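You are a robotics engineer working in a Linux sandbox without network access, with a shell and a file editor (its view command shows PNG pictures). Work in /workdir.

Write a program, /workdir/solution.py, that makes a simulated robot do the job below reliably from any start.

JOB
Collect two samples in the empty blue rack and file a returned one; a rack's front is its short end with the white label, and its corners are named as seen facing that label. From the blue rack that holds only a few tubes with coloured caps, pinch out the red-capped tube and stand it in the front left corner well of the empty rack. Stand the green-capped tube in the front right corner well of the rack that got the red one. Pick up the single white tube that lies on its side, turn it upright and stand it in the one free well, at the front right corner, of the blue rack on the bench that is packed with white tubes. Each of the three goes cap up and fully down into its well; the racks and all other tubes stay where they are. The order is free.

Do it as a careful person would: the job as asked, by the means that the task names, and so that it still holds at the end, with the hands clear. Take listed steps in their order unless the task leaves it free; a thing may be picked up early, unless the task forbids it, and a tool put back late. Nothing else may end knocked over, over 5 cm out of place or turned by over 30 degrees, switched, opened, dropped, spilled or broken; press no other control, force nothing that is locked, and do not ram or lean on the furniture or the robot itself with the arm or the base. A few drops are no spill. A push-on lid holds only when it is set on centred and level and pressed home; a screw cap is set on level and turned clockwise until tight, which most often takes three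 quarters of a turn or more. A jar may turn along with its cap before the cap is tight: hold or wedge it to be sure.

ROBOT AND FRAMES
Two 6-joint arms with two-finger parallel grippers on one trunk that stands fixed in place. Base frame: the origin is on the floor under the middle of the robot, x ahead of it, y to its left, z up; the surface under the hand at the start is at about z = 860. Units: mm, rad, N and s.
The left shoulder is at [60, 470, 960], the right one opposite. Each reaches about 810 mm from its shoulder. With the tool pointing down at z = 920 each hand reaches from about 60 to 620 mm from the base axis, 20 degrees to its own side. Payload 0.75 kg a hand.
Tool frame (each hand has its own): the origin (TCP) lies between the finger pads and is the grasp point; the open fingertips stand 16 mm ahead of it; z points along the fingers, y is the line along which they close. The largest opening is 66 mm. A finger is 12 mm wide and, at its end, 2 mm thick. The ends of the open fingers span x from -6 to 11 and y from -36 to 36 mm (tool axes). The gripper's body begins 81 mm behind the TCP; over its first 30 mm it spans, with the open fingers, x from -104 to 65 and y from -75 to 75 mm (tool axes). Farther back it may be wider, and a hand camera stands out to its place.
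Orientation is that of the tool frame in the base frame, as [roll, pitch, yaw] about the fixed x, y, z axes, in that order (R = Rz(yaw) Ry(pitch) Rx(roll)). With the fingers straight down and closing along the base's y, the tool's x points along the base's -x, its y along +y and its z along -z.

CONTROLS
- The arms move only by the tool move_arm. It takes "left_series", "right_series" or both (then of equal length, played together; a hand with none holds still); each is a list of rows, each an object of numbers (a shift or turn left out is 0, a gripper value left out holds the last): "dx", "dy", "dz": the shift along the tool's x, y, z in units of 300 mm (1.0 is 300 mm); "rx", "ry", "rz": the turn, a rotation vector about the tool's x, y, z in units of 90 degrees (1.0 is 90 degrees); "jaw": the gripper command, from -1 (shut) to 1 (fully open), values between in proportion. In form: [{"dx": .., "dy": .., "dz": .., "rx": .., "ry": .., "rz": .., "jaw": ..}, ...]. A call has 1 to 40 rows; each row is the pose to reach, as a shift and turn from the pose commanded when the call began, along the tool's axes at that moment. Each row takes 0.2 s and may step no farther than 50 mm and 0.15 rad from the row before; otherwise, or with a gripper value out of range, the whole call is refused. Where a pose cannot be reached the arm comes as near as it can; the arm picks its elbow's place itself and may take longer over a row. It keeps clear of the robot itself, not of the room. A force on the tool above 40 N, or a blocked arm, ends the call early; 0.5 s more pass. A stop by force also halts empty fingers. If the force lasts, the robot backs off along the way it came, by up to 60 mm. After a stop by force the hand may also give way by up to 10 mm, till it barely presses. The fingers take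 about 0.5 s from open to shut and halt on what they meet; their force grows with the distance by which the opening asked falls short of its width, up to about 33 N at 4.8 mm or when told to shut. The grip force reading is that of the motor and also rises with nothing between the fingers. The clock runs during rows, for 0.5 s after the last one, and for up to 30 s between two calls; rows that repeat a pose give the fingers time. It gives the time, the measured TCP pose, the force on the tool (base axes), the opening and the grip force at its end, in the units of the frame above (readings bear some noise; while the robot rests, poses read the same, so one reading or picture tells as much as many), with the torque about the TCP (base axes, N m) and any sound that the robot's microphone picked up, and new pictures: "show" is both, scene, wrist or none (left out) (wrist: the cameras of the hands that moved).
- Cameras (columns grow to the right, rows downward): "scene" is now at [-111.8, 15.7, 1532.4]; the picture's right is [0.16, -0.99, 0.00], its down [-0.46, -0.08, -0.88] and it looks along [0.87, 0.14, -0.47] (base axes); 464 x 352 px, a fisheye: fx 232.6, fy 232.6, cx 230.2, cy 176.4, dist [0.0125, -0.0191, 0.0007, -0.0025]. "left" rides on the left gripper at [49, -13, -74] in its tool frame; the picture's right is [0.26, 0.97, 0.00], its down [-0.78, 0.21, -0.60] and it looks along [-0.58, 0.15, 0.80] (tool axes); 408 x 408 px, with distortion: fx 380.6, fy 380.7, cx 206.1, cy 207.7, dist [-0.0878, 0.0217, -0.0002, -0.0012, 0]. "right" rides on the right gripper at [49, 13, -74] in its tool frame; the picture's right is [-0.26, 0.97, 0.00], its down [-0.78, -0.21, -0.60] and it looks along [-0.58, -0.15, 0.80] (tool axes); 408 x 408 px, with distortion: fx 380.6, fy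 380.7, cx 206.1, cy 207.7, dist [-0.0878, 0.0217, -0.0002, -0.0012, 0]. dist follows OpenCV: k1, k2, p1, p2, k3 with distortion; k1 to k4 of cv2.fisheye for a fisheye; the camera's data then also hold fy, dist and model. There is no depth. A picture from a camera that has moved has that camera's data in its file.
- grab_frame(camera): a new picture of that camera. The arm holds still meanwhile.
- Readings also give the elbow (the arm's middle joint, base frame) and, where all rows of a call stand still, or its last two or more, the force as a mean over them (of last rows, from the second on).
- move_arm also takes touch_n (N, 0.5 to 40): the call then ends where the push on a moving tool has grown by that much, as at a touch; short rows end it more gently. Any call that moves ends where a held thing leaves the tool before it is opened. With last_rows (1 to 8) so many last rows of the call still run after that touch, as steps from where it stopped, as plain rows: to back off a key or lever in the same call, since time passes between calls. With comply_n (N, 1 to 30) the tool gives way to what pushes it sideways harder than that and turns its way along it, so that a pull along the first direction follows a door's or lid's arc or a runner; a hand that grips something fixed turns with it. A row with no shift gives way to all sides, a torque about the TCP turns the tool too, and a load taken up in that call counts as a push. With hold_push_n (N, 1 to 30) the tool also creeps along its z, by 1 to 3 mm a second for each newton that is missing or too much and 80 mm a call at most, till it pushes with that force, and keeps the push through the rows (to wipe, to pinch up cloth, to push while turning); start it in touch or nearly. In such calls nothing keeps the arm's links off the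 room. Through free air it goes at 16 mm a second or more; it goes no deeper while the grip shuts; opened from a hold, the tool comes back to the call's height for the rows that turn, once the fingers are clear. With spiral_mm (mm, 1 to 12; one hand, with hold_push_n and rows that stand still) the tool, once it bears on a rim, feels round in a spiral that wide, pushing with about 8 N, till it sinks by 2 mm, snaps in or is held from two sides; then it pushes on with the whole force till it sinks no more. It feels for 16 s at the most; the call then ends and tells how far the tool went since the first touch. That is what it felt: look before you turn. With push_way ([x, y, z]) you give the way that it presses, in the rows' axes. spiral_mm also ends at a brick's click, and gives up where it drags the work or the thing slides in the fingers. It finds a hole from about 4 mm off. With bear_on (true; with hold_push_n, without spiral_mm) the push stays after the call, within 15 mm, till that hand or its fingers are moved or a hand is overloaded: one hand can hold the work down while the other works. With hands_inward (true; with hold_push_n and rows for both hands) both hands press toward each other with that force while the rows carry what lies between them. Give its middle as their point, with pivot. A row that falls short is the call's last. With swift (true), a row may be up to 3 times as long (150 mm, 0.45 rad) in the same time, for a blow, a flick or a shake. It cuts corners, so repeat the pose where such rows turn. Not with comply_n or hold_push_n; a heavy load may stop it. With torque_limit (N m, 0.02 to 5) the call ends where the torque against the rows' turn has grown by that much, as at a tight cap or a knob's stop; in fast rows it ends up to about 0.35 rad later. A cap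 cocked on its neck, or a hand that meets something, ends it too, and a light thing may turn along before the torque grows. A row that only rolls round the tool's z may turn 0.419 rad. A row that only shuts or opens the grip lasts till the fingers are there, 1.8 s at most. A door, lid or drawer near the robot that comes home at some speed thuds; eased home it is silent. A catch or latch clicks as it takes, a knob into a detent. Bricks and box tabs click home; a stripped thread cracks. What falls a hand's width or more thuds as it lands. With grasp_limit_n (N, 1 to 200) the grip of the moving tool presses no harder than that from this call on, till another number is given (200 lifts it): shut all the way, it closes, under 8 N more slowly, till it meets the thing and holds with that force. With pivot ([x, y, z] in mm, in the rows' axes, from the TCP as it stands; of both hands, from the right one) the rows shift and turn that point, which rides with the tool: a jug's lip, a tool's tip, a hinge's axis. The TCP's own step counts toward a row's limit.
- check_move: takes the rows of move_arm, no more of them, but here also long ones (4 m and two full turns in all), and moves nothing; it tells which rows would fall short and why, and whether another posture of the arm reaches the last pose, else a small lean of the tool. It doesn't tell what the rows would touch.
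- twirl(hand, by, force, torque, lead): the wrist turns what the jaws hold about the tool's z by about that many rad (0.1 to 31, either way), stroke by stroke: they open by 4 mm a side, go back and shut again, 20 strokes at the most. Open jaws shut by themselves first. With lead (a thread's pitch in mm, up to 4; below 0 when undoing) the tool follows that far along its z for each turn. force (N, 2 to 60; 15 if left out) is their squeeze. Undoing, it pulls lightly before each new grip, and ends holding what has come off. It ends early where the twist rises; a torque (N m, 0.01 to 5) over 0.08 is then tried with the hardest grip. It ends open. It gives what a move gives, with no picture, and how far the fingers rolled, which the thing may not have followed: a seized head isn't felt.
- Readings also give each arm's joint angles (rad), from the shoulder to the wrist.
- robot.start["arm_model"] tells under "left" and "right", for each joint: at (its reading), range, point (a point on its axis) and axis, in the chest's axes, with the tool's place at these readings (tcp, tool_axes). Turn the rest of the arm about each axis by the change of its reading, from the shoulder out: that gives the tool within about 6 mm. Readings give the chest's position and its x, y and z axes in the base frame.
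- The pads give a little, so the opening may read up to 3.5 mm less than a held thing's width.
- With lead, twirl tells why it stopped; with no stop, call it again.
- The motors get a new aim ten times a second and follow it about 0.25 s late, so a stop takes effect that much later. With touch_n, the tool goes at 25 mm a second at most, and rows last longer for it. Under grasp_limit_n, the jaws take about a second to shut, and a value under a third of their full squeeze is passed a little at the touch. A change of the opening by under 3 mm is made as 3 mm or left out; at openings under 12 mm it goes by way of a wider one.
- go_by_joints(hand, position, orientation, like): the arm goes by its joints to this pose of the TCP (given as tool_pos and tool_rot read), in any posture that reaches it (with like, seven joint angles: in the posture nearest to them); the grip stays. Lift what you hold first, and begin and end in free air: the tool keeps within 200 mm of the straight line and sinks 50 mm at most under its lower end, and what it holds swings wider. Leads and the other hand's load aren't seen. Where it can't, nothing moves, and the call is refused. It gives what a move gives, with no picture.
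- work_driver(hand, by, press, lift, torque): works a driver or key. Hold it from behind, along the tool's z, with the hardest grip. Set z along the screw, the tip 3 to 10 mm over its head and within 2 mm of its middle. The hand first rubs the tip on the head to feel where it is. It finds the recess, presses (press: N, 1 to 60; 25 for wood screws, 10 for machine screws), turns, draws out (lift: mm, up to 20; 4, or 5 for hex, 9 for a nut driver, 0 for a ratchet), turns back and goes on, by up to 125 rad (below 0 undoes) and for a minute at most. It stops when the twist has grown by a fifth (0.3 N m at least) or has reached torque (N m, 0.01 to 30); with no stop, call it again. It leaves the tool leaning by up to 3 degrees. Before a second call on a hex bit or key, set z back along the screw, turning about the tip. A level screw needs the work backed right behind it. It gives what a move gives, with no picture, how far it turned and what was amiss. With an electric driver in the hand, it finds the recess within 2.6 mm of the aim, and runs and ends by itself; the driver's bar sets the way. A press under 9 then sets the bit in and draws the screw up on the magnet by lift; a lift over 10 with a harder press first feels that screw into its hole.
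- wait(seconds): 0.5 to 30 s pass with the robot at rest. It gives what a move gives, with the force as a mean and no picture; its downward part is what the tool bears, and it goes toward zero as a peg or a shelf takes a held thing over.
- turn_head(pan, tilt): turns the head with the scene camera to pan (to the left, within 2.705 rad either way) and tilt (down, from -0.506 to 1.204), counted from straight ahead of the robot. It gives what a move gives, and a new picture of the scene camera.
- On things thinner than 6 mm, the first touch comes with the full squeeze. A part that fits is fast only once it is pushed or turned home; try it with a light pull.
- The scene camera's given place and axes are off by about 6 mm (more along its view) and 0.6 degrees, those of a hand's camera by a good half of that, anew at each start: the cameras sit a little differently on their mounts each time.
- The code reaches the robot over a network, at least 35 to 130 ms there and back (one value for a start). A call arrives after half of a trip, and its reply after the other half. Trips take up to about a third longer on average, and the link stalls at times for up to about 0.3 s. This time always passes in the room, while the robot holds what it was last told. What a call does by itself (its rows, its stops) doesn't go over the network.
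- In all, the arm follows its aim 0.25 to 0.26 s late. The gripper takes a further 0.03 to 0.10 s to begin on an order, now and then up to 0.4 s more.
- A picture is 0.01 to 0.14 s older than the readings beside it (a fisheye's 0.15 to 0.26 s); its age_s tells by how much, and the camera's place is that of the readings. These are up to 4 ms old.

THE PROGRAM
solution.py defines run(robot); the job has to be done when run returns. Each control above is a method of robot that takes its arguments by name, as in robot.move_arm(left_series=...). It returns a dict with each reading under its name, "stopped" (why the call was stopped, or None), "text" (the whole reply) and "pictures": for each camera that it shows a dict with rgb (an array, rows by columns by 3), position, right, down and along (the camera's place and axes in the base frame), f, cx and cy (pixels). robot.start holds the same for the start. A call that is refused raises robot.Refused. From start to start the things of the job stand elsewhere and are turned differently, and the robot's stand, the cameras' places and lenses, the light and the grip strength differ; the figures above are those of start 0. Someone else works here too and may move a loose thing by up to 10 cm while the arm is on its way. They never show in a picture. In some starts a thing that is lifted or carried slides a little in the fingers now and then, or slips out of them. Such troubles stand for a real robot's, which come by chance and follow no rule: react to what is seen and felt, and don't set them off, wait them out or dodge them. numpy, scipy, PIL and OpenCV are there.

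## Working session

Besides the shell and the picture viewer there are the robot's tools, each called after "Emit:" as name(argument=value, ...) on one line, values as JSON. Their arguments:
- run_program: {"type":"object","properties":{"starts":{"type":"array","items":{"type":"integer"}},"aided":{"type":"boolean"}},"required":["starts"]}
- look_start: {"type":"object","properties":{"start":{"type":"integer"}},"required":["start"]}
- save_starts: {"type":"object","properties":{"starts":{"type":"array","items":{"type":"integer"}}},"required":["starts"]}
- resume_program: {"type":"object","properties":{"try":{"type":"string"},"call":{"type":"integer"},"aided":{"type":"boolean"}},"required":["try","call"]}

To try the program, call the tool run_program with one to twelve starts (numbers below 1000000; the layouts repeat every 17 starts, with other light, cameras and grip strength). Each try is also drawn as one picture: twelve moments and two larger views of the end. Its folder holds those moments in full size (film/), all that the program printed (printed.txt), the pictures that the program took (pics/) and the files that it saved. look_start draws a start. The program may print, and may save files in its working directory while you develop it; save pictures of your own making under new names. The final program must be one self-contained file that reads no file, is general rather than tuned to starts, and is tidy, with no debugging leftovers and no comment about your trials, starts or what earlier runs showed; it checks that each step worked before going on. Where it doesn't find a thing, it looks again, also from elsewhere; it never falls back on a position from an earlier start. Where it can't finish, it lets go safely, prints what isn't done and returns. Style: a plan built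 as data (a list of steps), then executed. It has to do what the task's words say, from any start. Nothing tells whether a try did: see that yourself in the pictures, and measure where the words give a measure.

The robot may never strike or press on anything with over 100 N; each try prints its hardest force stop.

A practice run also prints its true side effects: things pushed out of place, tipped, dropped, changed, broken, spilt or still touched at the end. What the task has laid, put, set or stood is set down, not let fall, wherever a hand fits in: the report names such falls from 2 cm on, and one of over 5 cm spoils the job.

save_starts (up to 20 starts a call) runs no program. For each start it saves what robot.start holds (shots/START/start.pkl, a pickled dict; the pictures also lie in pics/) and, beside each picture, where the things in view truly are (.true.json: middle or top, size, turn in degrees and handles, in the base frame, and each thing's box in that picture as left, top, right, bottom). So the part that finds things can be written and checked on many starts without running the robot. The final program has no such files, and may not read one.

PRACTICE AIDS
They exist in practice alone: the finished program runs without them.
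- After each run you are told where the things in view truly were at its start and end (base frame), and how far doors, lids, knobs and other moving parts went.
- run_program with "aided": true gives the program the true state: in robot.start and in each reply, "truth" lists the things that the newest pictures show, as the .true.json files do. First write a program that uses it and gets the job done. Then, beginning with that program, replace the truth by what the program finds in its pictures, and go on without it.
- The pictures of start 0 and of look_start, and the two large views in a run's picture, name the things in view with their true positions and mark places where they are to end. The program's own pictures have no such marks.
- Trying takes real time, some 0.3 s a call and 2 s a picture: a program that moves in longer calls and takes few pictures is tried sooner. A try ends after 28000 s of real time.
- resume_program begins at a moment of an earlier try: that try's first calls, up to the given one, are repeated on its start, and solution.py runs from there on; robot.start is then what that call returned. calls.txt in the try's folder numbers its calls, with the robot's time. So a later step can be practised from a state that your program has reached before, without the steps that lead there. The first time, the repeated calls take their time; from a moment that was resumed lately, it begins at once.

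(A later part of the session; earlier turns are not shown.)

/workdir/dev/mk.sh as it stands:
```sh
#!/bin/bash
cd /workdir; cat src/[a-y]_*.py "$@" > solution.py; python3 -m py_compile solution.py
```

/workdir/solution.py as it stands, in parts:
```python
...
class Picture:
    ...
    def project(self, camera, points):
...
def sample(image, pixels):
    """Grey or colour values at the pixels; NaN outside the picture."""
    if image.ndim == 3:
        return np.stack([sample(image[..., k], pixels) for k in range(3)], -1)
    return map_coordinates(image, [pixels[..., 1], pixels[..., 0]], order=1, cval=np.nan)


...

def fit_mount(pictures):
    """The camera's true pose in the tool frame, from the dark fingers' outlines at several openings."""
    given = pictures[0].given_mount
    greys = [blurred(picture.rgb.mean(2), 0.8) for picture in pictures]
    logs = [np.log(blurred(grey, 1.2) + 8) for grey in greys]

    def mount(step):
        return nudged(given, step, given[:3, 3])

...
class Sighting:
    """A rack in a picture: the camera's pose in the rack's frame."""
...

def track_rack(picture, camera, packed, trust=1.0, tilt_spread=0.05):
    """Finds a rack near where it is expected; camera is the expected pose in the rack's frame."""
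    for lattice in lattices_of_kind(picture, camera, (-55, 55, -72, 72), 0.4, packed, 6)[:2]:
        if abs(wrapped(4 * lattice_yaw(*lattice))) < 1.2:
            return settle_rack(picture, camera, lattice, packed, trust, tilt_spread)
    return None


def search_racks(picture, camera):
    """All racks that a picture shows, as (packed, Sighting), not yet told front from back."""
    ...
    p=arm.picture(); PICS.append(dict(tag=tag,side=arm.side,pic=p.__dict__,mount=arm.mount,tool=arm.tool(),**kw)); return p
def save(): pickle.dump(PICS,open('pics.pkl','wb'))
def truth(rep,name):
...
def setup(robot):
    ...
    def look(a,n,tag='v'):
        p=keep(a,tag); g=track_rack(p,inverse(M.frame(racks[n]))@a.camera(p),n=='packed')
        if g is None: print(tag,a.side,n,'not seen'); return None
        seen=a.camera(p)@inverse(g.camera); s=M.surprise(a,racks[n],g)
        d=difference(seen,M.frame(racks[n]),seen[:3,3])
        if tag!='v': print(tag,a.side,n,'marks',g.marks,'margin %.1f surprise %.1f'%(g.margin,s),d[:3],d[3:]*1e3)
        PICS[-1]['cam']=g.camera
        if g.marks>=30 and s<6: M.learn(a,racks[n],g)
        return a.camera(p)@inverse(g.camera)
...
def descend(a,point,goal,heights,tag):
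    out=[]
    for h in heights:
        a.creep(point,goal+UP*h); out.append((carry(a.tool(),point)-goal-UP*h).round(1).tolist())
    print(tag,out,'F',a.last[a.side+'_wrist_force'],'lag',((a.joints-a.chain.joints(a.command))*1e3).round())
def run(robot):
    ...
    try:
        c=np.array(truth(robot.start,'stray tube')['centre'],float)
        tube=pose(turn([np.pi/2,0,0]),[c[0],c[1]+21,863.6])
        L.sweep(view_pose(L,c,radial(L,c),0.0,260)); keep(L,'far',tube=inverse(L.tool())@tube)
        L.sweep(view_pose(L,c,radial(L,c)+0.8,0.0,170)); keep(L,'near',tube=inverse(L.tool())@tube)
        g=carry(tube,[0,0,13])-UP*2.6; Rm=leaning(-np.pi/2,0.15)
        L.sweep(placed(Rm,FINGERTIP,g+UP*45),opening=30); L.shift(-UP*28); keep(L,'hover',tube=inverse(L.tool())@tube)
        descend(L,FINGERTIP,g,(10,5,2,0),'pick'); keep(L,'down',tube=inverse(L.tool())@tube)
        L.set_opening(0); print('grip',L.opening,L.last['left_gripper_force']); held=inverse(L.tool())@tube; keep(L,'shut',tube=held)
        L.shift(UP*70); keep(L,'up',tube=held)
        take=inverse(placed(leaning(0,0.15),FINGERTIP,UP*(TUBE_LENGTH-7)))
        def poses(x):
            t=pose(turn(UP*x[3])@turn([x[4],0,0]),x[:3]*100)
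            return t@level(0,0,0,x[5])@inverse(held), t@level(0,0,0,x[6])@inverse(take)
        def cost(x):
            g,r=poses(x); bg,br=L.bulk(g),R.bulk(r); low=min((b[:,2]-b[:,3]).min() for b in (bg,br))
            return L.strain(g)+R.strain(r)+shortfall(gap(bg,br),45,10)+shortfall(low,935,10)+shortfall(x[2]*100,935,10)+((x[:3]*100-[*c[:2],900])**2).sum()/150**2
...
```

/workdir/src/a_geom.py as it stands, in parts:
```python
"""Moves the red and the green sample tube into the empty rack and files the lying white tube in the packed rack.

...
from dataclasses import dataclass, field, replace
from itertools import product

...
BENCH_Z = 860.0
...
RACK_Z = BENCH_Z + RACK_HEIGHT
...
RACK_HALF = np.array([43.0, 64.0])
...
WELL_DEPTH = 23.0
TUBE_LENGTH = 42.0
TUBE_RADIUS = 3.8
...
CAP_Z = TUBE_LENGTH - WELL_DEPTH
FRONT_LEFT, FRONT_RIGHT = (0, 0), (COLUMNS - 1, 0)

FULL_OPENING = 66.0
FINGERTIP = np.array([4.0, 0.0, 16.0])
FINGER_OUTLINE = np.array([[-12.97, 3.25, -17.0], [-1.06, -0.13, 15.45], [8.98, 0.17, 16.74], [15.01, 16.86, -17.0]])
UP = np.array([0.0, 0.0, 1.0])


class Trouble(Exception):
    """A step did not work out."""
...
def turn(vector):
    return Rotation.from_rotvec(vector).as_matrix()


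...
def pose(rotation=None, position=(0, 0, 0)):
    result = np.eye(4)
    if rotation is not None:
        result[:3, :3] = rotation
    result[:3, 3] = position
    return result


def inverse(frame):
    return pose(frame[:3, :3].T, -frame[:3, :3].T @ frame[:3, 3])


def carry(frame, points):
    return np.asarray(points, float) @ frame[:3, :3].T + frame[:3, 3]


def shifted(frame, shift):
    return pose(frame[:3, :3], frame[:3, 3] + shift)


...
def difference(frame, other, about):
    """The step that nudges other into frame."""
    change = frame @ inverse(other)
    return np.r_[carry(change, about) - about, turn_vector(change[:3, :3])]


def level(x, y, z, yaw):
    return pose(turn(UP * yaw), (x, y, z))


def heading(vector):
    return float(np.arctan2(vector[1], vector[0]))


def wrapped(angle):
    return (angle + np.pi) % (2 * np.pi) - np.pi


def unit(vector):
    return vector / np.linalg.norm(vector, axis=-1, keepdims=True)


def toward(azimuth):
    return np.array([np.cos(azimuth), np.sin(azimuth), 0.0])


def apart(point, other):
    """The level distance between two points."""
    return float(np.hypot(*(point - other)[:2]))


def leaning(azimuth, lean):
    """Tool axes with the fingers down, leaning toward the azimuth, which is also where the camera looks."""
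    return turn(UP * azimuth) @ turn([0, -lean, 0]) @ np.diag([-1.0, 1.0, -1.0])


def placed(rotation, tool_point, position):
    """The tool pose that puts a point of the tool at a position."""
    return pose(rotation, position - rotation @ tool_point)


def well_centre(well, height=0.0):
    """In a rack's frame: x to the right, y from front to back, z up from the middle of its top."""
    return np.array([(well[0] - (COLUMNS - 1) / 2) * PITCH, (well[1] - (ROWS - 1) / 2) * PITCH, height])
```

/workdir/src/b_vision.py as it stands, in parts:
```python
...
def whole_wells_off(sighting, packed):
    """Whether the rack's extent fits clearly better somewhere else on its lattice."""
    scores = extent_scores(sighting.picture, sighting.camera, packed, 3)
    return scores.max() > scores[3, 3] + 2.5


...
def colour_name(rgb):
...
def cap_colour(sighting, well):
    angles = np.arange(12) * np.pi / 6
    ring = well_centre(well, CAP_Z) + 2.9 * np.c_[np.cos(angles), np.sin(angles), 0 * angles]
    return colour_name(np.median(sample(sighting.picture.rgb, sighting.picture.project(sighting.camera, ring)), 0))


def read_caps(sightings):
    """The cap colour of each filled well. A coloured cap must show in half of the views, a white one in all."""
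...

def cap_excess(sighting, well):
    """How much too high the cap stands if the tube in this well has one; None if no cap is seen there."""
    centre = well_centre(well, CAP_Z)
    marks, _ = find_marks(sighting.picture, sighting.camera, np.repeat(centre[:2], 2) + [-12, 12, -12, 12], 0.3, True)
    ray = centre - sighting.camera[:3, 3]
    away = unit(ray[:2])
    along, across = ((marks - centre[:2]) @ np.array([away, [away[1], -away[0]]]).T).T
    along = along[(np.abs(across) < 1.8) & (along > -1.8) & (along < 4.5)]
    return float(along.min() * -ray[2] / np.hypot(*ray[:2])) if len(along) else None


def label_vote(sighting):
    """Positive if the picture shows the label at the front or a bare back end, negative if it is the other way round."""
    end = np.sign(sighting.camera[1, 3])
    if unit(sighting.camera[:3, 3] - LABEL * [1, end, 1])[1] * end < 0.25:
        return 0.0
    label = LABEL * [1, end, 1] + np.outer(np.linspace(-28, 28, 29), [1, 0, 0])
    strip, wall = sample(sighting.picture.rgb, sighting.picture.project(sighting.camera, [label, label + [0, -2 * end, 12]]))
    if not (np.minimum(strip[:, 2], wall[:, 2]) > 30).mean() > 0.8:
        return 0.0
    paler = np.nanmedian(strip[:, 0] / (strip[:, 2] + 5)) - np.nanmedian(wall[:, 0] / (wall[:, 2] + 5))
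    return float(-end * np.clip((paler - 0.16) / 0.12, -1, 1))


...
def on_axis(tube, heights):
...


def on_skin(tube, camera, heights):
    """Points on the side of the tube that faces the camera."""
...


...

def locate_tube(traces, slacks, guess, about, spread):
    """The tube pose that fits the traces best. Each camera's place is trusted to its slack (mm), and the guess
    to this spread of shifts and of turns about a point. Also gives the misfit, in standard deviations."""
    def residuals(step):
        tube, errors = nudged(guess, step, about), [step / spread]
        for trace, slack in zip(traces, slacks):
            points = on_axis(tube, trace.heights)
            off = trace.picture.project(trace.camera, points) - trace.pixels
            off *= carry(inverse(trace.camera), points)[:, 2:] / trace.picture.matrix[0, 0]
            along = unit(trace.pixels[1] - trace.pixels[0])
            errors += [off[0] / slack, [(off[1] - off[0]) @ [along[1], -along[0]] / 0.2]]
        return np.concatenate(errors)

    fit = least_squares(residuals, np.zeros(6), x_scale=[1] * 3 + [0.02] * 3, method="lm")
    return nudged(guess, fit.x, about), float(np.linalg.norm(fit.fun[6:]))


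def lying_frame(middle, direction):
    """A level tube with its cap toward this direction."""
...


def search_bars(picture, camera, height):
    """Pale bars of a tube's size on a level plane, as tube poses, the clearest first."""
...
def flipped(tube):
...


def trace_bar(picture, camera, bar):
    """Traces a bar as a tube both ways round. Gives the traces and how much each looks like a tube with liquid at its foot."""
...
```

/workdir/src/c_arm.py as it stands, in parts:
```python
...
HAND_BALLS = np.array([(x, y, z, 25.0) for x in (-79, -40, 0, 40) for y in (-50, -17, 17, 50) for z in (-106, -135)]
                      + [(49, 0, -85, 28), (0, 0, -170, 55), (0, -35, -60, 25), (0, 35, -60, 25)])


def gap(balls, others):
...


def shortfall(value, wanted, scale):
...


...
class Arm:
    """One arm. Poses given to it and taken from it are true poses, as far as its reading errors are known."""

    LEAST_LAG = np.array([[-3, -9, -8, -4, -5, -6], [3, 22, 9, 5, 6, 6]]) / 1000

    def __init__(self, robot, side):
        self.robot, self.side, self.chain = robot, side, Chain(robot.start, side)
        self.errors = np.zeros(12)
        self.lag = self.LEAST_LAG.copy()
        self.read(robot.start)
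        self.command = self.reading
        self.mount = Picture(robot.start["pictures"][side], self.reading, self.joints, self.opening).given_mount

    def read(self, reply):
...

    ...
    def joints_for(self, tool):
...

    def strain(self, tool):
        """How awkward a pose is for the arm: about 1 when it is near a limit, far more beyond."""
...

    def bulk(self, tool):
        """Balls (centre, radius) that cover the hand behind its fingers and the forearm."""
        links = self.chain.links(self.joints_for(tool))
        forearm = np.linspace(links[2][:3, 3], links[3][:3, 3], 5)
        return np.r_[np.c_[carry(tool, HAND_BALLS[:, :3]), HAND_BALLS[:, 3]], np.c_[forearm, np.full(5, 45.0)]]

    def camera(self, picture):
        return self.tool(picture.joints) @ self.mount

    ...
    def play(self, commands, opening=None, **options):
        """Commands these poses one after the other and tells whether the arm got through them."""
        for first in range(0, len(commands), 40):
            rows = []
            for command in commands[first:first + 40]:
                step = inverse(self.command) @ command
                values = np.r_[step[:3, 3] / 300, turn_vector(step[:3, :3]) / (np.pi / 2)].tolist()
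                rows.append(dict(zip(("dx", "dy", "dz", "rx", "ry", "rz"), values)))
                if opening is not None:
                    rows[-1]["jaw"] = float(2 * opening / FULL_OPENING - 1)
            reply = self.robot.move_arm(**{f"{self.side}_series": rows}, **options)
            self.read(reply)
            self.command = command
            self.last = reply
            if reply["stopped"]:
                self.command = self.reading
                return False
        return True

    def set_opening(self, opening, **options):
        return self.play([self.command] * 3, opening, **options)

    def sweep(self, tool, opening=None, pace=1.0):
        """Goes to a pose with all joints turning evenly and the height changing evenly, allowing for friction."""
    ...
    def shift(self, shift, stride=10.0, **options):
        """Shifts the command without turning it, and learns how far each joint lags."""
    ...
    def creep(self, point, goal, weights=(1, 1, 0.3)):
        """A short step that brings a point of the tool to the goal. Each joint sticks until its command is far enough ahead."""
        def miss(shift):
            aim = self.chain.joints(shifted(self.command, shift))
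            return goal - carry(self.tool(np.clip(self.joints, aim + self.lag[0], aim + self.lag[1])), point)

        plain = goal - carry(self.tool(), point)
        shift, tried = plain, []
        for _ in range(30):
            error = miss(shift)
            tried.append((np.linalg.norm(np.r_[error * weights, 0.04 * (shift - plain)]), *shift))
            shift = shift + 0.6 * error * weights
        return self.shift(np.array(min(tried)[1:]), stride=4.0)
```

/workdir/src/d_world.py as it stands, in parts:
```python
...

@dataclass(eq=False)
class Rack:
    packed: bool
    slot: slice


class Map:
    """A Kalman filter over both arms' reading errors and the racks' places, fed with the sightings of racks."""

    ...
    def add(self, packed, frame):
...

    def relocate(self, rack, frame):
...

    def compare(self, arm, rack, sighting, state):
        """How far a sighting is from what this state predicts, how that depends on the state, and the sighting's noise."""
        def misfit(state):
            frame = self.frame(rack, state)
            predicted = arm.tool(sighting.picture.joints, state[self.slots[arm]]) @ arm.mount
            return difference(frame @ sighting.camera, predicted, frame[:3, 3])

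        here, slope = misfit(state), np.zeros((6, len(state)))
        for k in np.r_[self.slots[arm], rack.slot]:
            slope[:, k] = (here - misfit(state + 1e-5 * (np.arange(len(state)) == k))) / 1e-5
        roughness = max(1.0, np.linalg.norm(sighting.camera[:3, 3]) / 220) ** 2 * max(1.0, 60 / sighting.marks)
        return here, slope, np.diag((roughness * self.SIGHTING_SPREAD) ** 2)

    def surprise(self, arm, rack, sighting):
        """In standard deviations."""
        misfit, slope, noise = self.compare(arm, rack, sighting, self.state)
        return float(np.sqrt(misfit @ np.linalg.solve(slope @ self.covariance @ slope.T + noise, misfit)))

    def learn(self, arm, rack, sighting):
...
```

```bash
cd /workdir && python3 - <<'EOF'
s=open('src/c_arm.py').read()
s=s.replace('''        self.command = self.reading
        self.mount =''','''        self.command = self.reading
        self.held = None
        self.mount =''')
s=s.replace('''    """One arm. Poses given to it and taken from it are true poses, as far as its reading errors are known."""''','''    """One arm. Poses given to it and taken from it are true poses, as far as its reading errors are known.
    held is the pose of the tube in its fingers, in the tool frame."""''')
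old=s[s.index("    def bulk("):s.index("    def camera(")]
s=s.replace(old,'''    def bearing(self, point):
        return heading(point - self.chain.shoulder)

    def bulk(self, tool, fingers=True):
        """Balls (centre, radius) that cover the hand and the forearm."""
        links = self.chain.links(self.joints_for(tool))
        forearm = np.linspace(links[2][:3, 3], links[3][:3, 3], 5)
        hand = np.vstack([HAND_BALLS, FINGER_BALLS]) if fingers else HAND_BALLS
        return np.r_[np.c_[carry(tool, hand[:, :3]), hand[:, 3]], np.c_[forearm, np.full(5, 45.0)]]

    def leeway(self, tool, other, fingers=True):
        """The least gap to the other arm on the way to a pose."""
        obstacle = other.bulk(other.tool(), fingers)
        way = np.linspace(self.joints, self.joints_for(tool), 9)[1:]
        return min(gap(self.bulk(self.tool(joints), fingers), obstacle) for joints in way)

    def lowest(self):
        """The height of the fingertips or of the held tube, whichever is lower."""
        points = [FINGERTIP] if self.held is None else [FINGERTIP, *on_axis(self.held, [0, TUBE_LENGTH])]
        return carry(self.tool(), points)[:, 2].min()

''')
s=s.replace('''(0, -35, -60, 25), (0, 35, -60, 25)])
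''','''(0, -35, -60, 25), (0, 35, -60, 25)])
FINGER_BALLS = np.array([(0, -25, -15, 30), (0, 25, -15, 30), (10, 0, 20, 25)])
''')
s=s.replace('''            self.last = reply
            if reply["stopped"]:
                self.command = self.reading
                return False
        return True
''','''            self.last = reply
            if reply["stopped"]:
                self.command = self.reading
            if self.held is not None and self.opening < GRIP_WIDTHS[0]:
                self.held = None
                raise Trouble("the tube slipped out of the fingers")
            if reply["stopped"]:
                return False
        return True
''')
s=s.replace('''    def set_opening(self, opening, **options):
        return self.play([self.command] * 3, opening, **options)
''','''    def set_opening(self, opening):
        self.play([self.command] * 3, opening)

    def grip(self, tube):
        """Shuts the fingers on a tube at this pose."""
        self.set_opening(0)
        if not GRIP_WIDTHS[0] < self.opening < GRIP_WIDTHS[1]:
            self.set_opening(PINCH_OPENING)
            raise Trouble("the fingers did not close on the tube")
        self.held = inverse(self.tool()) @ tube

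    def release(self):
        self.held = None
        self.set_opening(PINCH_OPENING)
''')
s=s.replace('''        return self.shift(np.array(min(tried)[1:]), stride=4.0)
''','''        self.shift(np.array(min(tried)[1:]), stride=4.0)
        return carry(self.tool(), point) - goal


''')
s=s.replace('''        """A short step that brings a point of the tool to the goal. Each joint sticks until its command is far enough ahead."""''','''        """A short step that brings a point of the tool to the goal; gives the error that is left.
        Each joint sticks until its command is far enough ahead."""''')
open('src/c_arm.py','w').write(s)
s=open('src/a_geom.py').read()
s=s.replace("FULL_OPENING = 66.0\n","FULL_OPENING = 66.0\nPINCH_OPENING = 20.0\nGRIP_WIDTHS = (3.0, 10.5)\n")
s=s.replace("UP = np.array([0.0, 0.0, 1.0])\n","UP = np.array([0.0, 0.0, 1.0])\nTRAVEL_Z = RACK_Z + CAP_Z + 20\n")
open('src/a_geom.py','w').write(s)
s=open('src/d_world.py').read()
s=s.replace('''    slot: slice

''','''    slot: slice
    caps: dict = field(default_factory=dict)
    front_known: bool = False

''')
s=s.replace('''    def compare(''','''    def loosen(self, slot, spread):
        self.covariance[slot, slot] += np.diag(np.square(spread))

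    def support(self, point):
        """The height of what lies under a point."""
        for rack in self.racks:
            if (np.abs(carry(inverse(self.frame(rack)), point)[:2]) < RACK_HALF).all():
                return RACK_Z + CAP_Z * rack.packed
        return BENCH_Z

    def clearance(self, point):
        """The level distance from a point to the nearest rack."""
        return min(np.linalg.norm(np.maximum(np.abs(carry(inverse(self.frame(rack)), point)[:2]) - RACK_HALF, 0))
                   for rack in self.racks)

    def compare(''')
s=s.rstrip('\n')+'''

    def absorb(self, arm, rack, sighting):
        """Learns from a sighting, whose frame is first turned to agree with the rack's. The rack may have been moved."""
        seen = arm.camera(sighting.picture) @ inverse(sighting.camera)
        if seen[:3, 0] @ self.frame(rack)[:3, 0] < 0:
            sighting.camera, seen = HALF_TURN @ sighting.camera, seen @ HALF_TURN
        self.loosen(self.slots[arm], 0.02 * self.ARM_SPREAD)
        self.loosen(rack.slot, [0.1, 0.1, 0.001])
        if self.surprise(arm, rack, sighting) > 5:
            rack.front_known &= apart(seen[:, 3], self.frame(rack)[:, 3]) < 8
            self.relocate(rack, seen)
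        if self.surprise(arm, rack, sighting) > 5:
            self.loosen(self.slots[arm], 0.3 * self.ARM_SPREAD)
        self.learn(arm, rack, sighting)


'''
s=s.replace('''@dataclass(eq=False)''','''HALF_TURN = level(0, 0, 0, np.pi)


@dataclass(eq=False)''')
open('src/d_world.py','w').write(s)
EOF
cat > src/e_look.py <<'EOF'
# ---------------------------------------------------------------- moving about and looking

LEANS = np.arange(0, 0.8, 0.13)
SWINGS = np.arange(-6, 7) * 0.25
GAZE = unit(np.array([-0.42, 0.0, 0.9]))
BENCH_MIDDLE = np.array([400.0, 0.0, BENCH_Z])
BENCH_SPOTS = [np.array([x, y, BENCH_Z]) for x in (290, 420, 560) for y in (-320, -160, 0, 160, 320)]


class Scout:
    """Both arms, moved safely, and what their cameras find on the bench."""

    def __init__(self, robot):
        self.arms = [Arm(robot, "left"), Arm(robot, "right")]
        self.map = Map(self.arms)
        self.racks = {}

    def other(self, arm):
        return self.arms[arm is self.arms[0]]

    def centre(self, rack):
        return self.map.frame(rack)[:3, 3]

    def nearest_arm(self, point):
        return min(self.arms, key=lambda arm: apart(arm.chain.shoulder, point))

    def rise(self, arm):
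        if arm.lowest() < TRAVEL_Z - 5:
            arm.shift(UP * (TRAVEL_Z + 5 - arm.lowest()))

    def go(self, arm, tool, opening=None):
        """Travels to a pose above everything on the racks; the other arm makes room if its hand is empty."""
        other = self.other(arm)
        self.rise(arm)
        if other.held is None and arm.leeway(tool, other) < 20:
            self.park(other)
        if not any(arm.sweep(tool, opening, pace) for pace in (1.0, 0.5, 0.3)):
            raise Trouble(f"the {arm.side} arm was stopped on its way")

    def park(self, arm):
        self.rise(arm)
        position = arm.chain.shoulder * [1, 0.8, 1] + [280, 0, 80]
        arm.sweep(pose(leaning(arm.bearing(position), 0.1), position))

    def view(self, arm, target, distance, bearing, lean=0.15):
        """The pose from which the arm's camera best sees a point, roughly along a bearing, and its cost."""
        eye = arm.mount[:3, 3]
        aim = eye + distance * unit(GAZE - [0, eye[1] / 160, 0])
        options = []
        for swing, tilt in product(SWINGS, LEANS):
            azimuth = arm.bearing(target) + swing
            tool = placed(leaning(azimuth, tilt), aim, target)
            options.append((arm.strain(tool) + 1.5 * wrapped(azimuth - bearing) ** 2 + 3 * (tilt - lean) ** 2
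                            + shortfall(carry(tool, FINGERTIP)[2], TRAVEL_Z + 10, 10), tool))
        other = self.other(arm)
        for cost, tool in sorted(options, key=lambda option: option[0]):
            sight_line = np.c_[np.linspace(carry(tool, eye), target, 8)[:-2], np.zeros(6)]
            if other.held is None or (arm.leeway(tool, other) > 20 and gap(sight_line, other.bulk(other.tool())) > 15):
                return cost, tool
        return np.inf, None

    def look(self, arm, target, distance, bearing, lean=0.15):
        """A picture of a point; None if the arm cannot bring its camera there."""
        cost, tool = self.view(arm, target, distance, bearing, lean)
        if cost > 5:
            return None
        other = self.other(arm)
        if other.held is None and gap(other.bulk(other.tool()), np.array([[*target, 170.0]])) < 0:
            self.park(other)
        self.go(arm, tool, FULL_OPENING)
        return arm.picture()

    def scan(self, near):
        """Pictures of the bench, spot by spot from a point outward, and then again from other sides."""
        for swing in (0, 0.7, -0.7):
            for spot in sorted(BENCH_SPOTS, key=lambda spot: apart(spot, near)):
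                arm = self.nearest_arm(spot - [0, swing, 0])
                picture = self.look(arm, spot, 330, arm.bearing(spot) + swing)
                if picture:
                    yield arm, picture

    def calibrate(self):
        """Finds each camera's seat from its own fingers, seen against the bench."""
        for arm in self.arms:
            fits = []
            for swing in (0.2, -0.3, 0.7):
                spot = arm.chain.shoulder * [0, 0.65, 0] + [440, 0, BENCH_Z + 140]
                self.go(arm, pose(leaning(arm.bearing(spot) + swing, 0.2), spot))
                pictures = []
                for opening in (53, 33, 13):
                    arm.set_opening(opening)
                    pictures.append(arm.picture())
                fits.append(fit_mount(pictures))
                arm.mount, quality = max(fits, key=lambda fit: fit[1])
                if quality > 0.85:
                    break

    # ------------------------------------------------------------ racks

    def identify(self, packed, sighting, seen):
        """The known rack that a sighting at this frame shows, going by its place and its coloured caps."""
        count = sum(name != "white" for name in read_caps([sighting]).values())

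        def doubt(rack):
            known = sum(name != "white" for name in rack.caps.values())
            return apart(seen[:, 3], self.centre(rack)) + 20 * min(abs(count - known), 3)

        return min((rack for rack in self.map.racks if rack.packed == packed), key=doubt, default=None)

    def racks_in(self, arm, picture):
        camera = arm.camera(picture)
        return [(packed, sighting, camera @ inverse(sighting.camera)) for packed, sighting in search_racks(picture, camera)
                if sighting.marks >= 20]

    def sight(self, arm, rack, picture):
        """Finds a rack in a picture that shows most of it, and learns from that."""
        for packed, sighting, seen in self.racks_in(arm, picture) if picture else []:
            if self.identify(packed, sighting, seen) is rack and apart(seen[:, 3], self.centre(rack)) < 130:
                if sighting.margin > 2.5:
                    self.map.absorb(arm, rack, sighting)
                    return sighting
        return None

    def study(self, rack):
        """Looks at a rack from several sides to learn its place, its caps and its front. Tells whether it is there."""
        sightings, votes = [], 0.0
        for turn_count, swing in enumerate((0.35, -0.35, 0.9, -0.9)):
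            for arm in sorted(self.arms, key=lambda arm: apart(arm.chain.shoulder, self.centre(rack))):
                centre, lengthwise = self.centre(rack), heading(self.map.frame(rack)[:3, 1])
                to_end = wrapped(2 * (lengthwise - arm.bearing(centre))) / 2
                bearing = arm.bearing(centre) + swing + np.clip(to_end, -0.35, 0.35)
                distance = np.clip(apart(arm.chain.shoulder, centre) - 400, 210, 320)
                sighting = self.sight(arm, rack, self.look(arm, centre, distance, bearing, 0.25))
                if sighting:
                    sightings.append(sighting)
                    votes += label_vote(sighting)
            if turn_count and (not sightings or (len(sightings) >= 3 and (rack.front_known or abs(votes) > 0.9))):
                break
        if len(sightings) < 2:
            return False
        if not rack.front_known and abs(votes) > 0.5:
            rack.front_known = True
            if votes < 0:
                self.map.state[rack.slot.stop - 1] += np.pi
                sightings = [replace(sighting, camera=HALF_TURN @ sighting.camera) for sighting in sightings]
        rack.caps = {} if rack.packed else read_caps(sightings)
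        return True

    def find_racks(self):
        """Finds the packed rack, the source rack with its coloured caps and the empty one."""
        for arm, picture in self.scan(BENCH_MIDDLE):
            for packed, _, seen in self.racks_in(arm, picture):
                if any(apart(seen[:, 3], self.centre(rack)) < 70 for rack in self.map.racks):
                    continue
                rack = self.map.add(packed, seen)
                if self.study(rack):
                    self.racks["packed" if packed else "source" if set(rack.caps.values()) - {"white"} else "empty"] = rack
                self.map.racks = list(self.racks.values())
            if len(self.racks) == 3:
                return
        raise Trouble(f"only these racks were found: {', '.join(self.racks) or 'none'}")

    def refind(self, rack):
        """Studies a rack anew, and searches for it if it is gone from its place."""
        if self.study(rack):
            return
        for arm, picture in self.scan(self.centre(rack)):
            for packed, sighting, seen in self.racks_in(arm, picture):
                if self.identify(packed, sighting, seen) is rack:
                    self.map.relocate(rack, seen)
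                    rack.front_known = False
                    if self.study(rack):
                        return
        raise Trouble("a rack is nowhere to be seen")

    def track(self, arm, rack, frame):
        """Takes a close picture. Gives it and the rack's frame as this hand sees it, or None if too little of it shows."""
        picture = arm.picture()
        sighting = track_rack(picture, inverse(frame) @ arm.camera(picture), rack.packed)
        if sighting and sighting.marks >= 15 and whole_wells_off(sighting, rack.packed):
            raise Trouble("the rack has been moved")
        return picture, sighting and arm.camera(picture) @ inverse(sighting.camera)

    # ------------------------------------------------------------ loose tubes

    def bars_in(self, arm, picture):
        bars = []
        for support in (BENCH_Z, RACK_Z):
            bars += [bar for bar in search_bars(picture, arm.camera(picture), support + TUBE_RADIUS)[:8]
                     if self.map.support(on_axis(bar, 21)) == support and trace_bar(picture, arm.camera(picture), bar)[1].any()]
        return bars

    def inspect(self, arm, bar):
        """Looks at a bar from several sides. If it is a lying tube, gives its pose and its cap's colour."""
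        views, merits, caps = [], np.zeros(2), [[], []]
        for swing in (0.5, -0.5, 1.2, -1.2):
            middle = on_axis(bar, 21)
            picture = self.look(arm, middle, 170, arm.bearing(middle) + swing, 0.0)
            near = [each for each in (self.bars_in(arm, picture) if picture else []) if apart(on_axis(each, 21), middle) < 25]
            if not near:
                if swing < 0 and not views:
                    return None
                continue
            bar = near[0] if near[0][:3, 2] @ bar[:3, 2] > 0 else flipped(near[0])
            traces, merit = trace_bar(picture, arm.camera(picture), bar)
            views.append(traces)
            merits += merit
            if len(views) >= 2 and abs(merits[0] - merits[1]) > 0.3:
                break
        if len(views) < 2:
            return None
        way = int(merits.argmax())
        traces, guess = [view[way] for view in views], (bar, flipped(bar))[way]
        tube, misfit = locate_tube(traces, [0.7] * len(traces), guess, on_axis(guess, 21), np.array([20, 20, 20, 0.3, 0.3, 0.3]))
        height = on_axis(tube, [0, TUBE_LENGTH])[:, 2].min() - TUBE_RADIUS - self.map.support(on_axis(tube, 21))
        if misfit > 3 * len(traces) or abs(height) > 5 or abs(tube[2, 2]) > 0.7:
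            return None
        colours = [colour_name(np.median(sample(trace.picture.rgb, trace.picture.project(
            trace.camera, on_skin(tube, trace.camera, [39, 40, 41]))), 0)) for trace in traces]
        return tube, next((name for name in ("red", "green") if name in colours), "white")

    def find_lying(self, colour, near, looks):
        """Searches the bench for a lying tube with this cap colour, in so many pictures at most."""
        rejected = []
        for arm, picture in islice(self.scan(near), looks):
            for bar in self.bars_in(arm, picture):
                middle = on_axis(bar, 21)
                if sum(apart(middle, place) < 15 for place in rejected) < 2:
                    found = self.inspect(self.nearest_arm(middle), bar)
                    if found and found[1] == colour:
                        return found[0]
                    rejected.append(middle)
        return None


EOF
cat > src/f_hands.py <<'EOF'
# ---------------------------------------------------------------- handling tubes

LOWER_PART, UPPER_PART, WHOLE = (0, 28), (22, TUBE_LENGTH), (0, TUBE_LENGTH)
CAP_GRIP, HANDOVER_GRIP, BODY_GRIP = 9.0, 7.0, 13.0
AZIMUTHS = np.arange(36) * np.pi / 18
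PINCH_BALLS = np.array([(x, side * (PINCH_OPENING / 2 + y), z, radius) for side in (-1, 1)
                        for x, y, z, radius in ((4, 1, 12, 5), (3, 3, 2, 8), (1, 5, -10, 12))])


class Crew(Scout):
    """Picks tubes up, passes them from hand to hand and stands them in wells."""

    def crowding(self, tool, rack, well):
        """How near the open fingers come to the other tubes of a rack."""
        caps = [(*carry(self.map.frame(rack), well_centre(each, CAP_Z - 4)), 5.0) for each in rack.caps if each != well]
        fingers = np.c_[carry(tool, PINCH_BALLS[:, :3]), PINCH_BALLS[:, 3]]
        return shortfall(gap(fingers, np.array(caps)), 3, 2) if caps else 0.0

    def standing_pose(self, arm, held, rack, well):
        """The best tool pose for a tube that is held like this and stands in a well, and its cost."""
        foot = carry(self.map.frame(rack), well_centre(well, -WELL_DEPTH))
        tools = [level(*foot, yaw) @ inverse(held) for yaw in AZIMUTHS]
        inward = unit(self.centre(rack) - foot)
        costs = [arm.strain(tool) + arm.strain(shifted(tool, UP * 60)) + self.crowding(tool, rack, well)
                 + 0.3 * (1 + tool[:3, 0] @ inward) for tool in tools]
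        return min(costs), tools[int(np.argmin(costs))]

    def vantage(self, rack, well, tool):
        """A point at travel height from which a hand that is turned like this sees much of the rack."""
        ahead = toward(heading(-tool[:3, 0]))
        centre, point = self.centre(rack), carry(self.map.frame(rack), well_centre(well))
        point = point - 20 * ahead if rack.packed or (centre - point) @ ahead > 25 else centre - 35 * ahead
        return point + UP * (TRAVEL_Z - RACK_Z)

    # ------------------------------------------------------------ picking up

    def pick_standing(self, colour, rack, well, goal):
        """Pinches a tube out of its well, with a grip that also suits the well it is to go to."""
        options = []
        for arm, lean in product(self.arms, LEANS[1:]):
            held = inverse(placed(leaning(0, lean), FINGERTIP, UP * (TUBE_LENGTH - CAP_GRIP)))
            cost, tool = self.standing_pose(arm, held, rack, well)
            options.append((cost + self.standing_pose(arm, held, *goal)[0] + 2 * (lean - 0.2) ** 2, arm, tool[:3, :3]))
        _, arm, rotation = min(options, key=lambda option: option[0])

        self.go(arm, placed(rotation, FINGERTIP, self.vantage(rack, well, rotation) + UP * 15), PINCH_OPENING)
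        _, frame = self.track(arm, rack, self.map.frame(rack))
        if frame is None:
            raise Trouble("the rack is not where it was")
        arm.sweep(placed(rotation, FINGERTIP, carry(frame, well_centre(well, CAP_Z + 22))))
        self.lower(arm, FINGERTIP, carry(frame, well_centre(well, CAP_Z)), (17, 12))
        picture, closer = self.track(arm, rack, frame)
        frame = frame if closer is None else closer
        if cap_colour(Sighting(picture, inverse(frame) @ arm.camera(picture), 0), well) != colour:
            raise Trouble(f"the {colour} cap is not where it was")
        if not self.lower(arm, FINGERTIP, carry(frame, well_centre(well, CAP_Z)), (7, 3, -1, -5, -CAP_GRIP)):
            raise Trouble("the fingers met something on their way down")
        arm.grip(frame @ pose(None, well_centre(well, -WELL_DEPTH)))
        del rack.caps[well]
        self.map.loosen(rack.slot, [1, 1, 0.02])
        for height in (-16, -8, 2):
            arm.creep(arm.held[:3, 3], carry(frame, well_centre(well, height)))
        self.rise(arm)

    def lower(self, arm, point, goal, heights, way=UP):
        """Brings a point of the tool through these heights over the goal. Tells whether nothing held it up."""
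        for height in heights:
            if arm.creep(point, goal + way * height) @ way > 2.5 and arm.creep(point, goal + way * height) @ way > 2.5:
                return False
        return True

    def lying_pose(self, arm, tube):
        """The best tool pose for taking a lying tube by its lower body, and its cost."""
        options = []
        for half_turn, lean, bank in product((0, np.pi), LEANS[:4], np.linspace(-0.24, 0.24, 7)):
            rotation = leaning(heading(tube[:3, 2]), lean) @ turn([bank, 0, half_turn])
            depth = max(1.5, 3.0 - abs(bank) * PINCH_OPENING / 2)
            tool = placed(rotation, FINGERTIP, on_axis(tube, BODY_GRIP) - UP * depth)
            options.append((arm.strain(tool) + 0.3 * half_turn + 3 * (lean - 0.13) ** 2 + 20 * bank ** 2, tool))
        return min(options, key=lambda option: option[0])

    def pick_lying(self, arm, tube):
        _, tool = self.lying_pose(arm, tube)
        self.go(arm, shifted(tool, UP * (TRAVEL_Z - carry(tool, FINGERTIP)[2])), PINCH_OPENING)
        for height in (45, 18):
            arm.shift(carry(tool, FINGERTIP) + UP * height - carry(arm.tool(), FINGERTIP))
            picture = arm.picture()
            trace = trace_tube(picture, arm.camera(picture), tube, WHOLE)
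            if trace.quality < 0.55:
                raise Trouble("the lying tube is not where it was")
            moved, _ = locate_tube([trace], [0.2], tube, on_axis(tube, 21), np.array([3, 3, 0.3, 0.01, 0.01, 0.1]))
            tool, tube = shifted(tool, on_axis(moved, BODY_GRIP) - on_axis(tube, BODY_GRIP)), moved
        if not self.lower(arm, FINGERTIP, carry(tool, FINGERTIP), (11, 6, 2.5, 0)):
            raise Trouble("the fingers met something on their way down")
        arm.grip(tube)
        self.rise(arm)

    def lay_down(self, arm):
        """Sets the held tube down on a free spot of the bench that both arms reach."""
        spots = [np.array([x, y, BENCH_Z]) for x in range(280, 481, 20) for y in range(-140, 141, 20)]
        spot = min(spots, key=lambda spot: max(apart(each.chain.shoulder, spot) for each in self.arms) / 50
                   + shortfall(self.map.clearance(spot), 45, 10))
        tube = arm.tool() @ arm.held
        upright = tube[2, 2] > 0.7
        point = on_axis(arm.held, 0 if upright else 21)
        poses = [level(*spot, yaw) if upright else lying_frame(spot + UP * TUBE_RADIUS, yaw) @ level(0, 0, 0, roll)
                 for yaw, roll in product(AZIMUTHS[::3], AZIMUTHS)]
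        tool = min((each @ inverse(arm.held) for each in poses), key=lambda tool: arm.strain(tool) + 30 * tool[2, 2])
        self.go(arm, shifted(tool, UP * (TRAVEL_Z - BENCH_Z)))
        arm.shift(-UP * (TRAVEL_Z - BENCH_Z - 18))
        self.lower(arm, point, carry(tool, point), (11, 6, 2.5, 0.5))
        arm.release()
        self.rise(arm)
        return spot

    # ------------------------------------------------------------ from hand to hand

    def meeting(self, giver, taker, take):
        """Tool poses of both arms in which the taker holds the giver's tube as take says."""
        start = carry(giver.tool(), FINGERTIP)

        def poses(values):
            tube = pose(turn(UP * values[3]) @ turn([0, values[4], 0]), values[:3] * 100)
            return tube @ level(0, 0, 0, values[5]) @ inverse(giver.held), tube @ level(0, 0, 0, values[6]) @ inverse(take)

        def cost(values):
            giving, taking = poses(values)
            stand_off = shifted(taking, -taking[:3, 2] * 60)
            bulks = giver.bulk(giving, False), taker.bulk(taking, False)
            lowest = min(values[2] * 100, *((bulk[:, 2] - bulk[:, 3]).min() for bulk in bulks))
            return (giver.strain(giving) + taker.strain(taking) + taker.strain(stand_off) + shortfall(gap(*bulks), 45, 10)
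                    + shortfall(lowest, TRAVEL_Z + 10, 10) + shortfall(self.map.clearance(values[:3] * 100), 40, 40)
                    + (np.linalg.norm(values[:3] * 100 - start) / 200) ** 2)

        middle = np.r_[start[0], np.clip(start[1], -130, 130), TRAVEL_Z + 30] / 100
        seeds = [np.r_[middle, heading(taker.chain.shoulder - middle * 100) + swing, 0.9, rolls]
                 for swing in (-0.4, 0.4) for rolls in product(AZIMUTHS[::6], repeat=2)]
        fits = [minimize(cost, seed, method="BFGS", options=dict(maxiter=25)) for seed in sorted(seeds, key=cost)[:3]]
        return poses(min(fits, key=lambda fit: fit.fun).x)

    def hand_over(self, giver, taker):
        """The taker takes the tube by its cap, so that it can hold it upright."""
        take = inverse(placed(leaning(0, 0.15), FINGERTIP, UP * (TUBE_LENGTH - HANDOVER_GRIP)))
        giving, taking = self.meeting(giver, taker, take)
        self.park(taker)
        self.go(giver, giving)
        tube = giver.tool() @ giver.held
        taking = shifted(taking, carry(tube, carry(inverse(take), FINGERTIP)) - carry(taking, FINGERTIP))
        self.go(taker, shifted(taking, tube[:3, 2] * 110), PINCH_OPENING + 6)
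        traces = []
        for height, aside in ((40, 25), (40, -25), (22, 0)):
            taker.sweep(shifted(taking, tube[:3, 2] * height + taking[:3, 1] * aside))
            picture = taker.picture()
            traces.append(trace_tube(picture, taker.camera(picture), tube, UPPER_PART, 8))
        traces = [trace for trace in traces if trace.quality > 0.6]
        giver.play([giver.command])
        if not traces:
            raise Trouble("the tube was not seen in the other hand")
        tube, _ = locate_tube(traces, [0.4] * len(traces), tube, on_axis(tube, BODY_GRIP), np.array([2, 2, 2, 0.08, 0.08, 0.08]))
        self.lower(taker, FINGERTIP, on_axis(tube, TUBE_LENGTH - HANDOVER_GRIP), (15, 10, 6, 3, 0), tube[:3, 2])
        try:
            taker.grip(tube)
            giver.release()
            giver.shift(-giver.tool()[:3, 2] * 50)
        finally:
            if taker.held is None:
                taker.shift(tube[:3, 2] * 60)
        self.park(giver)

    # ------------------------------------------------------------ standing a tube in a well

    def post_spotter(self, arm, rack, well, swing):
        """Sets the other hand's camera to watch the well from the side, and gives its sighting of the rack."""
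        spotter = self.other(arm)
        target = carry(self.map.frame(rack), 0.6 * well_centre(well) + UP * 10)
        across = heading(-arm.tool()[:3, 0]) + np.pi / 2
        bearing = spotter.bearing(target) + 0.6 * wrapped(2 * (across - spotter.bearing(target))) / 2 + swing
        distance = np.clip(apart(spotter.chain.shoulder, target) - 400, 260, 340)
        sighting = self.sight(spotter, rack, self.look(spotter, target, distance, bearing, 0.4))
        if sighting is None or not rack.front_known:
            raise Trouble("the rack is not where it was")
        return sighting

    def gauge(self, arm, rack, frame, watch, spread):
        """Measures the held tube with its own camera and the spotter's, whose sighting is watch. The last estimate
        is trusted to a spread in mm. Gives the rack's frame as the holding hand sees it."""
        picture, closer = self.track(arm, rack, frame)
        frame = frame if closer is None else closer
        guess = inverse(frame) @ arm.tool() @ arm.held
        views = [(picture, inverse(frame) @ arm.camera(picture), 0.4 if closer is None else 0.15)]
        if watch:
            views.append((watch.picture, watch.camera, 0.25))
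        traces = [(trace_tube(seen, camera, guess, LOWER_PART, 2 + spread, 0.05 + 0.05 * spread), slack) for seen, camera, slack in views]
        if min(trace.quality for trace, _ in traces) < 0.55:
            raise Trouble("the tube was not seen clearly in the fingers")
        tube, misfit = locate_tube(*zip(*traces), guess, on_axis(guess, 35), spread * np.array([0.7, 0.7, 1, 0.03, 0.03, 0.03]))
        if misfit > 4:
            raise Trouble("the two cameras disagree about the tube")
        arm.held = inverse(arm.tool()) @ frame @ tube
        return frame

    def rewatch(self, arm, rack, watch):
        """A new sighting by the spotter, from where it stands."""
        sighting = track_rack(self.other(arm).picture(), watch.camera, rack.packed)
        if sighting is None or sighting.marks < 0.4 * watch.marks or whole_wells_off(sighting, rack.packed):
            raise Trouble("the rack has been moved")
        return sighting

    def insert(self, arm, rack, well, swing):
        """Stands the held tube in a well and lets go."""
        _, tool = self.standing_pose(arm, arm.held, rack, well)
        self.go(arm, placed(tool[:3, :3], arm.held[:3, 3], self.vantage(rack, well, tool)))
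        watch = self.post_spotter(arm, rack, well, swing)
        frame = self.gauge(arm, rack, self.map.frame(rack), watch, 5.0)
        for trial in range(4):
            foot, mouth = arm.held[:3, 3], carry(frame, well_centre(well))
            tilt = np.cross(arm.tool()[:3, :3] @ arm.held[:3, 2], frame[:3, 2])
            if not trial or np.linalg.norm(tilt) > 0.05:
                self.rise(arm)
                arm.sweep(placed(turn(tilt) @ arm.tool()[:3, :3], foot, mouth + UP * (CAP_Z + 14)))
                self.lower(arm, foot, mouth, (CAP_Z + 9, CAP_Z + 5, CAP_Z + 2, 16, 11, 7) if rack.packed else (20, 13, 7))
            watch = self.rewatch(arm, rack, watch)
            frame = self.gauge(arm, rack, frame, None if rack.packed else watch, 1.5)
            if self.plunge(arm, carry(frame, well_centre(well)), rack.packed):
                arm.release()
                self.map.loosen(rack.slot, [1.5, 1.5, 0.03])
                self.rise(arm)
                return
            self.lower(arm, arm.held[:3, 3], carry(frame, well_centre(well)), (3, 7))
        raise Trouble("the tube did not go into the well")

    def plunge(self, arm, mouth, packed):
        """Lines the tube's foot up with the well's mouth and lowers it as far as the fingers can go."""
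        foot = arm.held[:3, 3]
        for height in (5, 3.5, 2, 7, 5, 3.5, 2, 7, 5, 3.5, 2):
            if np.linalg.norm(arm.creep(foot, mouth + UP * height)[:2]) < 0.5 and height < 4:
                break
        arm.creep(foot, mouth - UP * 2)
        if arm.creep(foot, mouth - UP * 5)[2] > 2.2:
            return False
        fingers_above_foot = (arm.tool()[:3, :3] @ (FINGERTIP - foot))[2]
        depth = min(WELL_DEPTH - 1, fingers_above_foot - 2.5 - CAP_Z * packed)
        self.lower(arm, foot, mouth, np.linspace(-5, -depth, int(depth / 5) + 1)[1:])
        return True

    def seating(self, colour, rack, well):
        """How much too high the tube stands in the well; None if no such cap is seen there."""
        target = carry(self.map.frame(rack), 0.5 * well_centre(well))
        arm = self.nearest_arm(target)
        for swing in (0, 0.6, -0.6):
            sighting = self.sight(arm, rack, self.look(arm, target, 200, arm.bearing(target) + swing, 0.0))
            excess = sighting and cap_excess(sighting, well)
            if excess is not None and (rack.packed or excess > 2.5 or cap_colour(sighting, well) == colour):
                return excess
        return None

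    def press_home(self, rack, well):
        """Pushes a tube that stands too high down with the shut fingertips."""
        arm = self.nearest_arm(carry(self.map.frame(rack), well_centre(well)))
        _, tool = self.standing_pose(arm, inverse(placed(leaning(0, 0.1), FINGERTIP, UP * TUBE_LENGTH)), rack, well)
        self.go(arm, shifted(tool, UP * 35), 0)
        _, frame = self.track(arm, rack, self.map.frame(rack))
        frame = self.map.frame(rack) if frame is None else frame
        self.lower(arm, FINGERTIP, carry(frame, well_centre(well, CAP_Z)), (24, 18, 13, 9, 6, 3, 0.5))
        self.rise(arm)


EOF
cat > src/g_job.py <<'EOF'
# ---------------------------------------------------------------- the job

class Job(Crew):

    def holder(self):
        return next((arm for arm in self.arms if arm.held is not None), None)

    def fetch(self, colour, rack, well, near):
        """Gets the tube with this cap colour into a hand, by its cap, from wherever it stands or lies."""
        for looks in (0, 8, 45):
            tube = self.find_lying(colour, near, looks)
            if tube is not None:
                return self.fetch_lying(tube, rack, well)
            for each in self.racks.values():
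                if looks and not each.packed:
                    self.refind(each)
                for place, name in each.caps.items():
                    if name == colour:
                        return self.pick_standing(colour, each, place, (rack, well))
        raise Trouble(f"no tube with a {colour} cap was found")

    def fetch_lying(self, tube, rack, well):
        upright = inverse(placed(leaning(0, 0.15), FINGERTIP, UP * (TUBE_LENGTH - HANDOVER_GRIP)))
        costs = {arm: self.lying_pose(arm, tube)[0] + self.standing_pose(self.other(arm), upright, rack, well)[0]
                 for arm in self.arms}
        giver = min(costs, key=costs.get)
        if costs[giver] > 8:
            arm = self.nearest_arm(on_axis(tube, 21))
            self.pick_lying(arm, tube)
            self.lay_down(arm)
            raise Trouble("the tube had to be laid within reach of both arms first")
        self.pick_lying(giver, tube)
        self.hand_over(giver, self.other(giver))

    def file_tube(self, colour, role, well):
        """Stands the tube with this cap colour fully down in a well, and tries again when something goes wrong."""
        rack, near = self.racks[role], BENCH_MIDDLE
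        for attempt in range(8):
            try:
                if self.holder() is None:
                    self.fetch(colour, rack, well, near)
                self.insert(self.holder(), rack, well, 0.4 * (attempt + 1) % 1.2 - 0.4)
                if self.seating(colour, rack, well) is not None:
                    rack.caps[well] = colour
                    return
            except Trouble as trouble:
                print(f"{colour} tube: {trouble}")
                raise
        raise Trouble("too many attempts failed")

    def clear_hands(self):
        for arm in self.arms:
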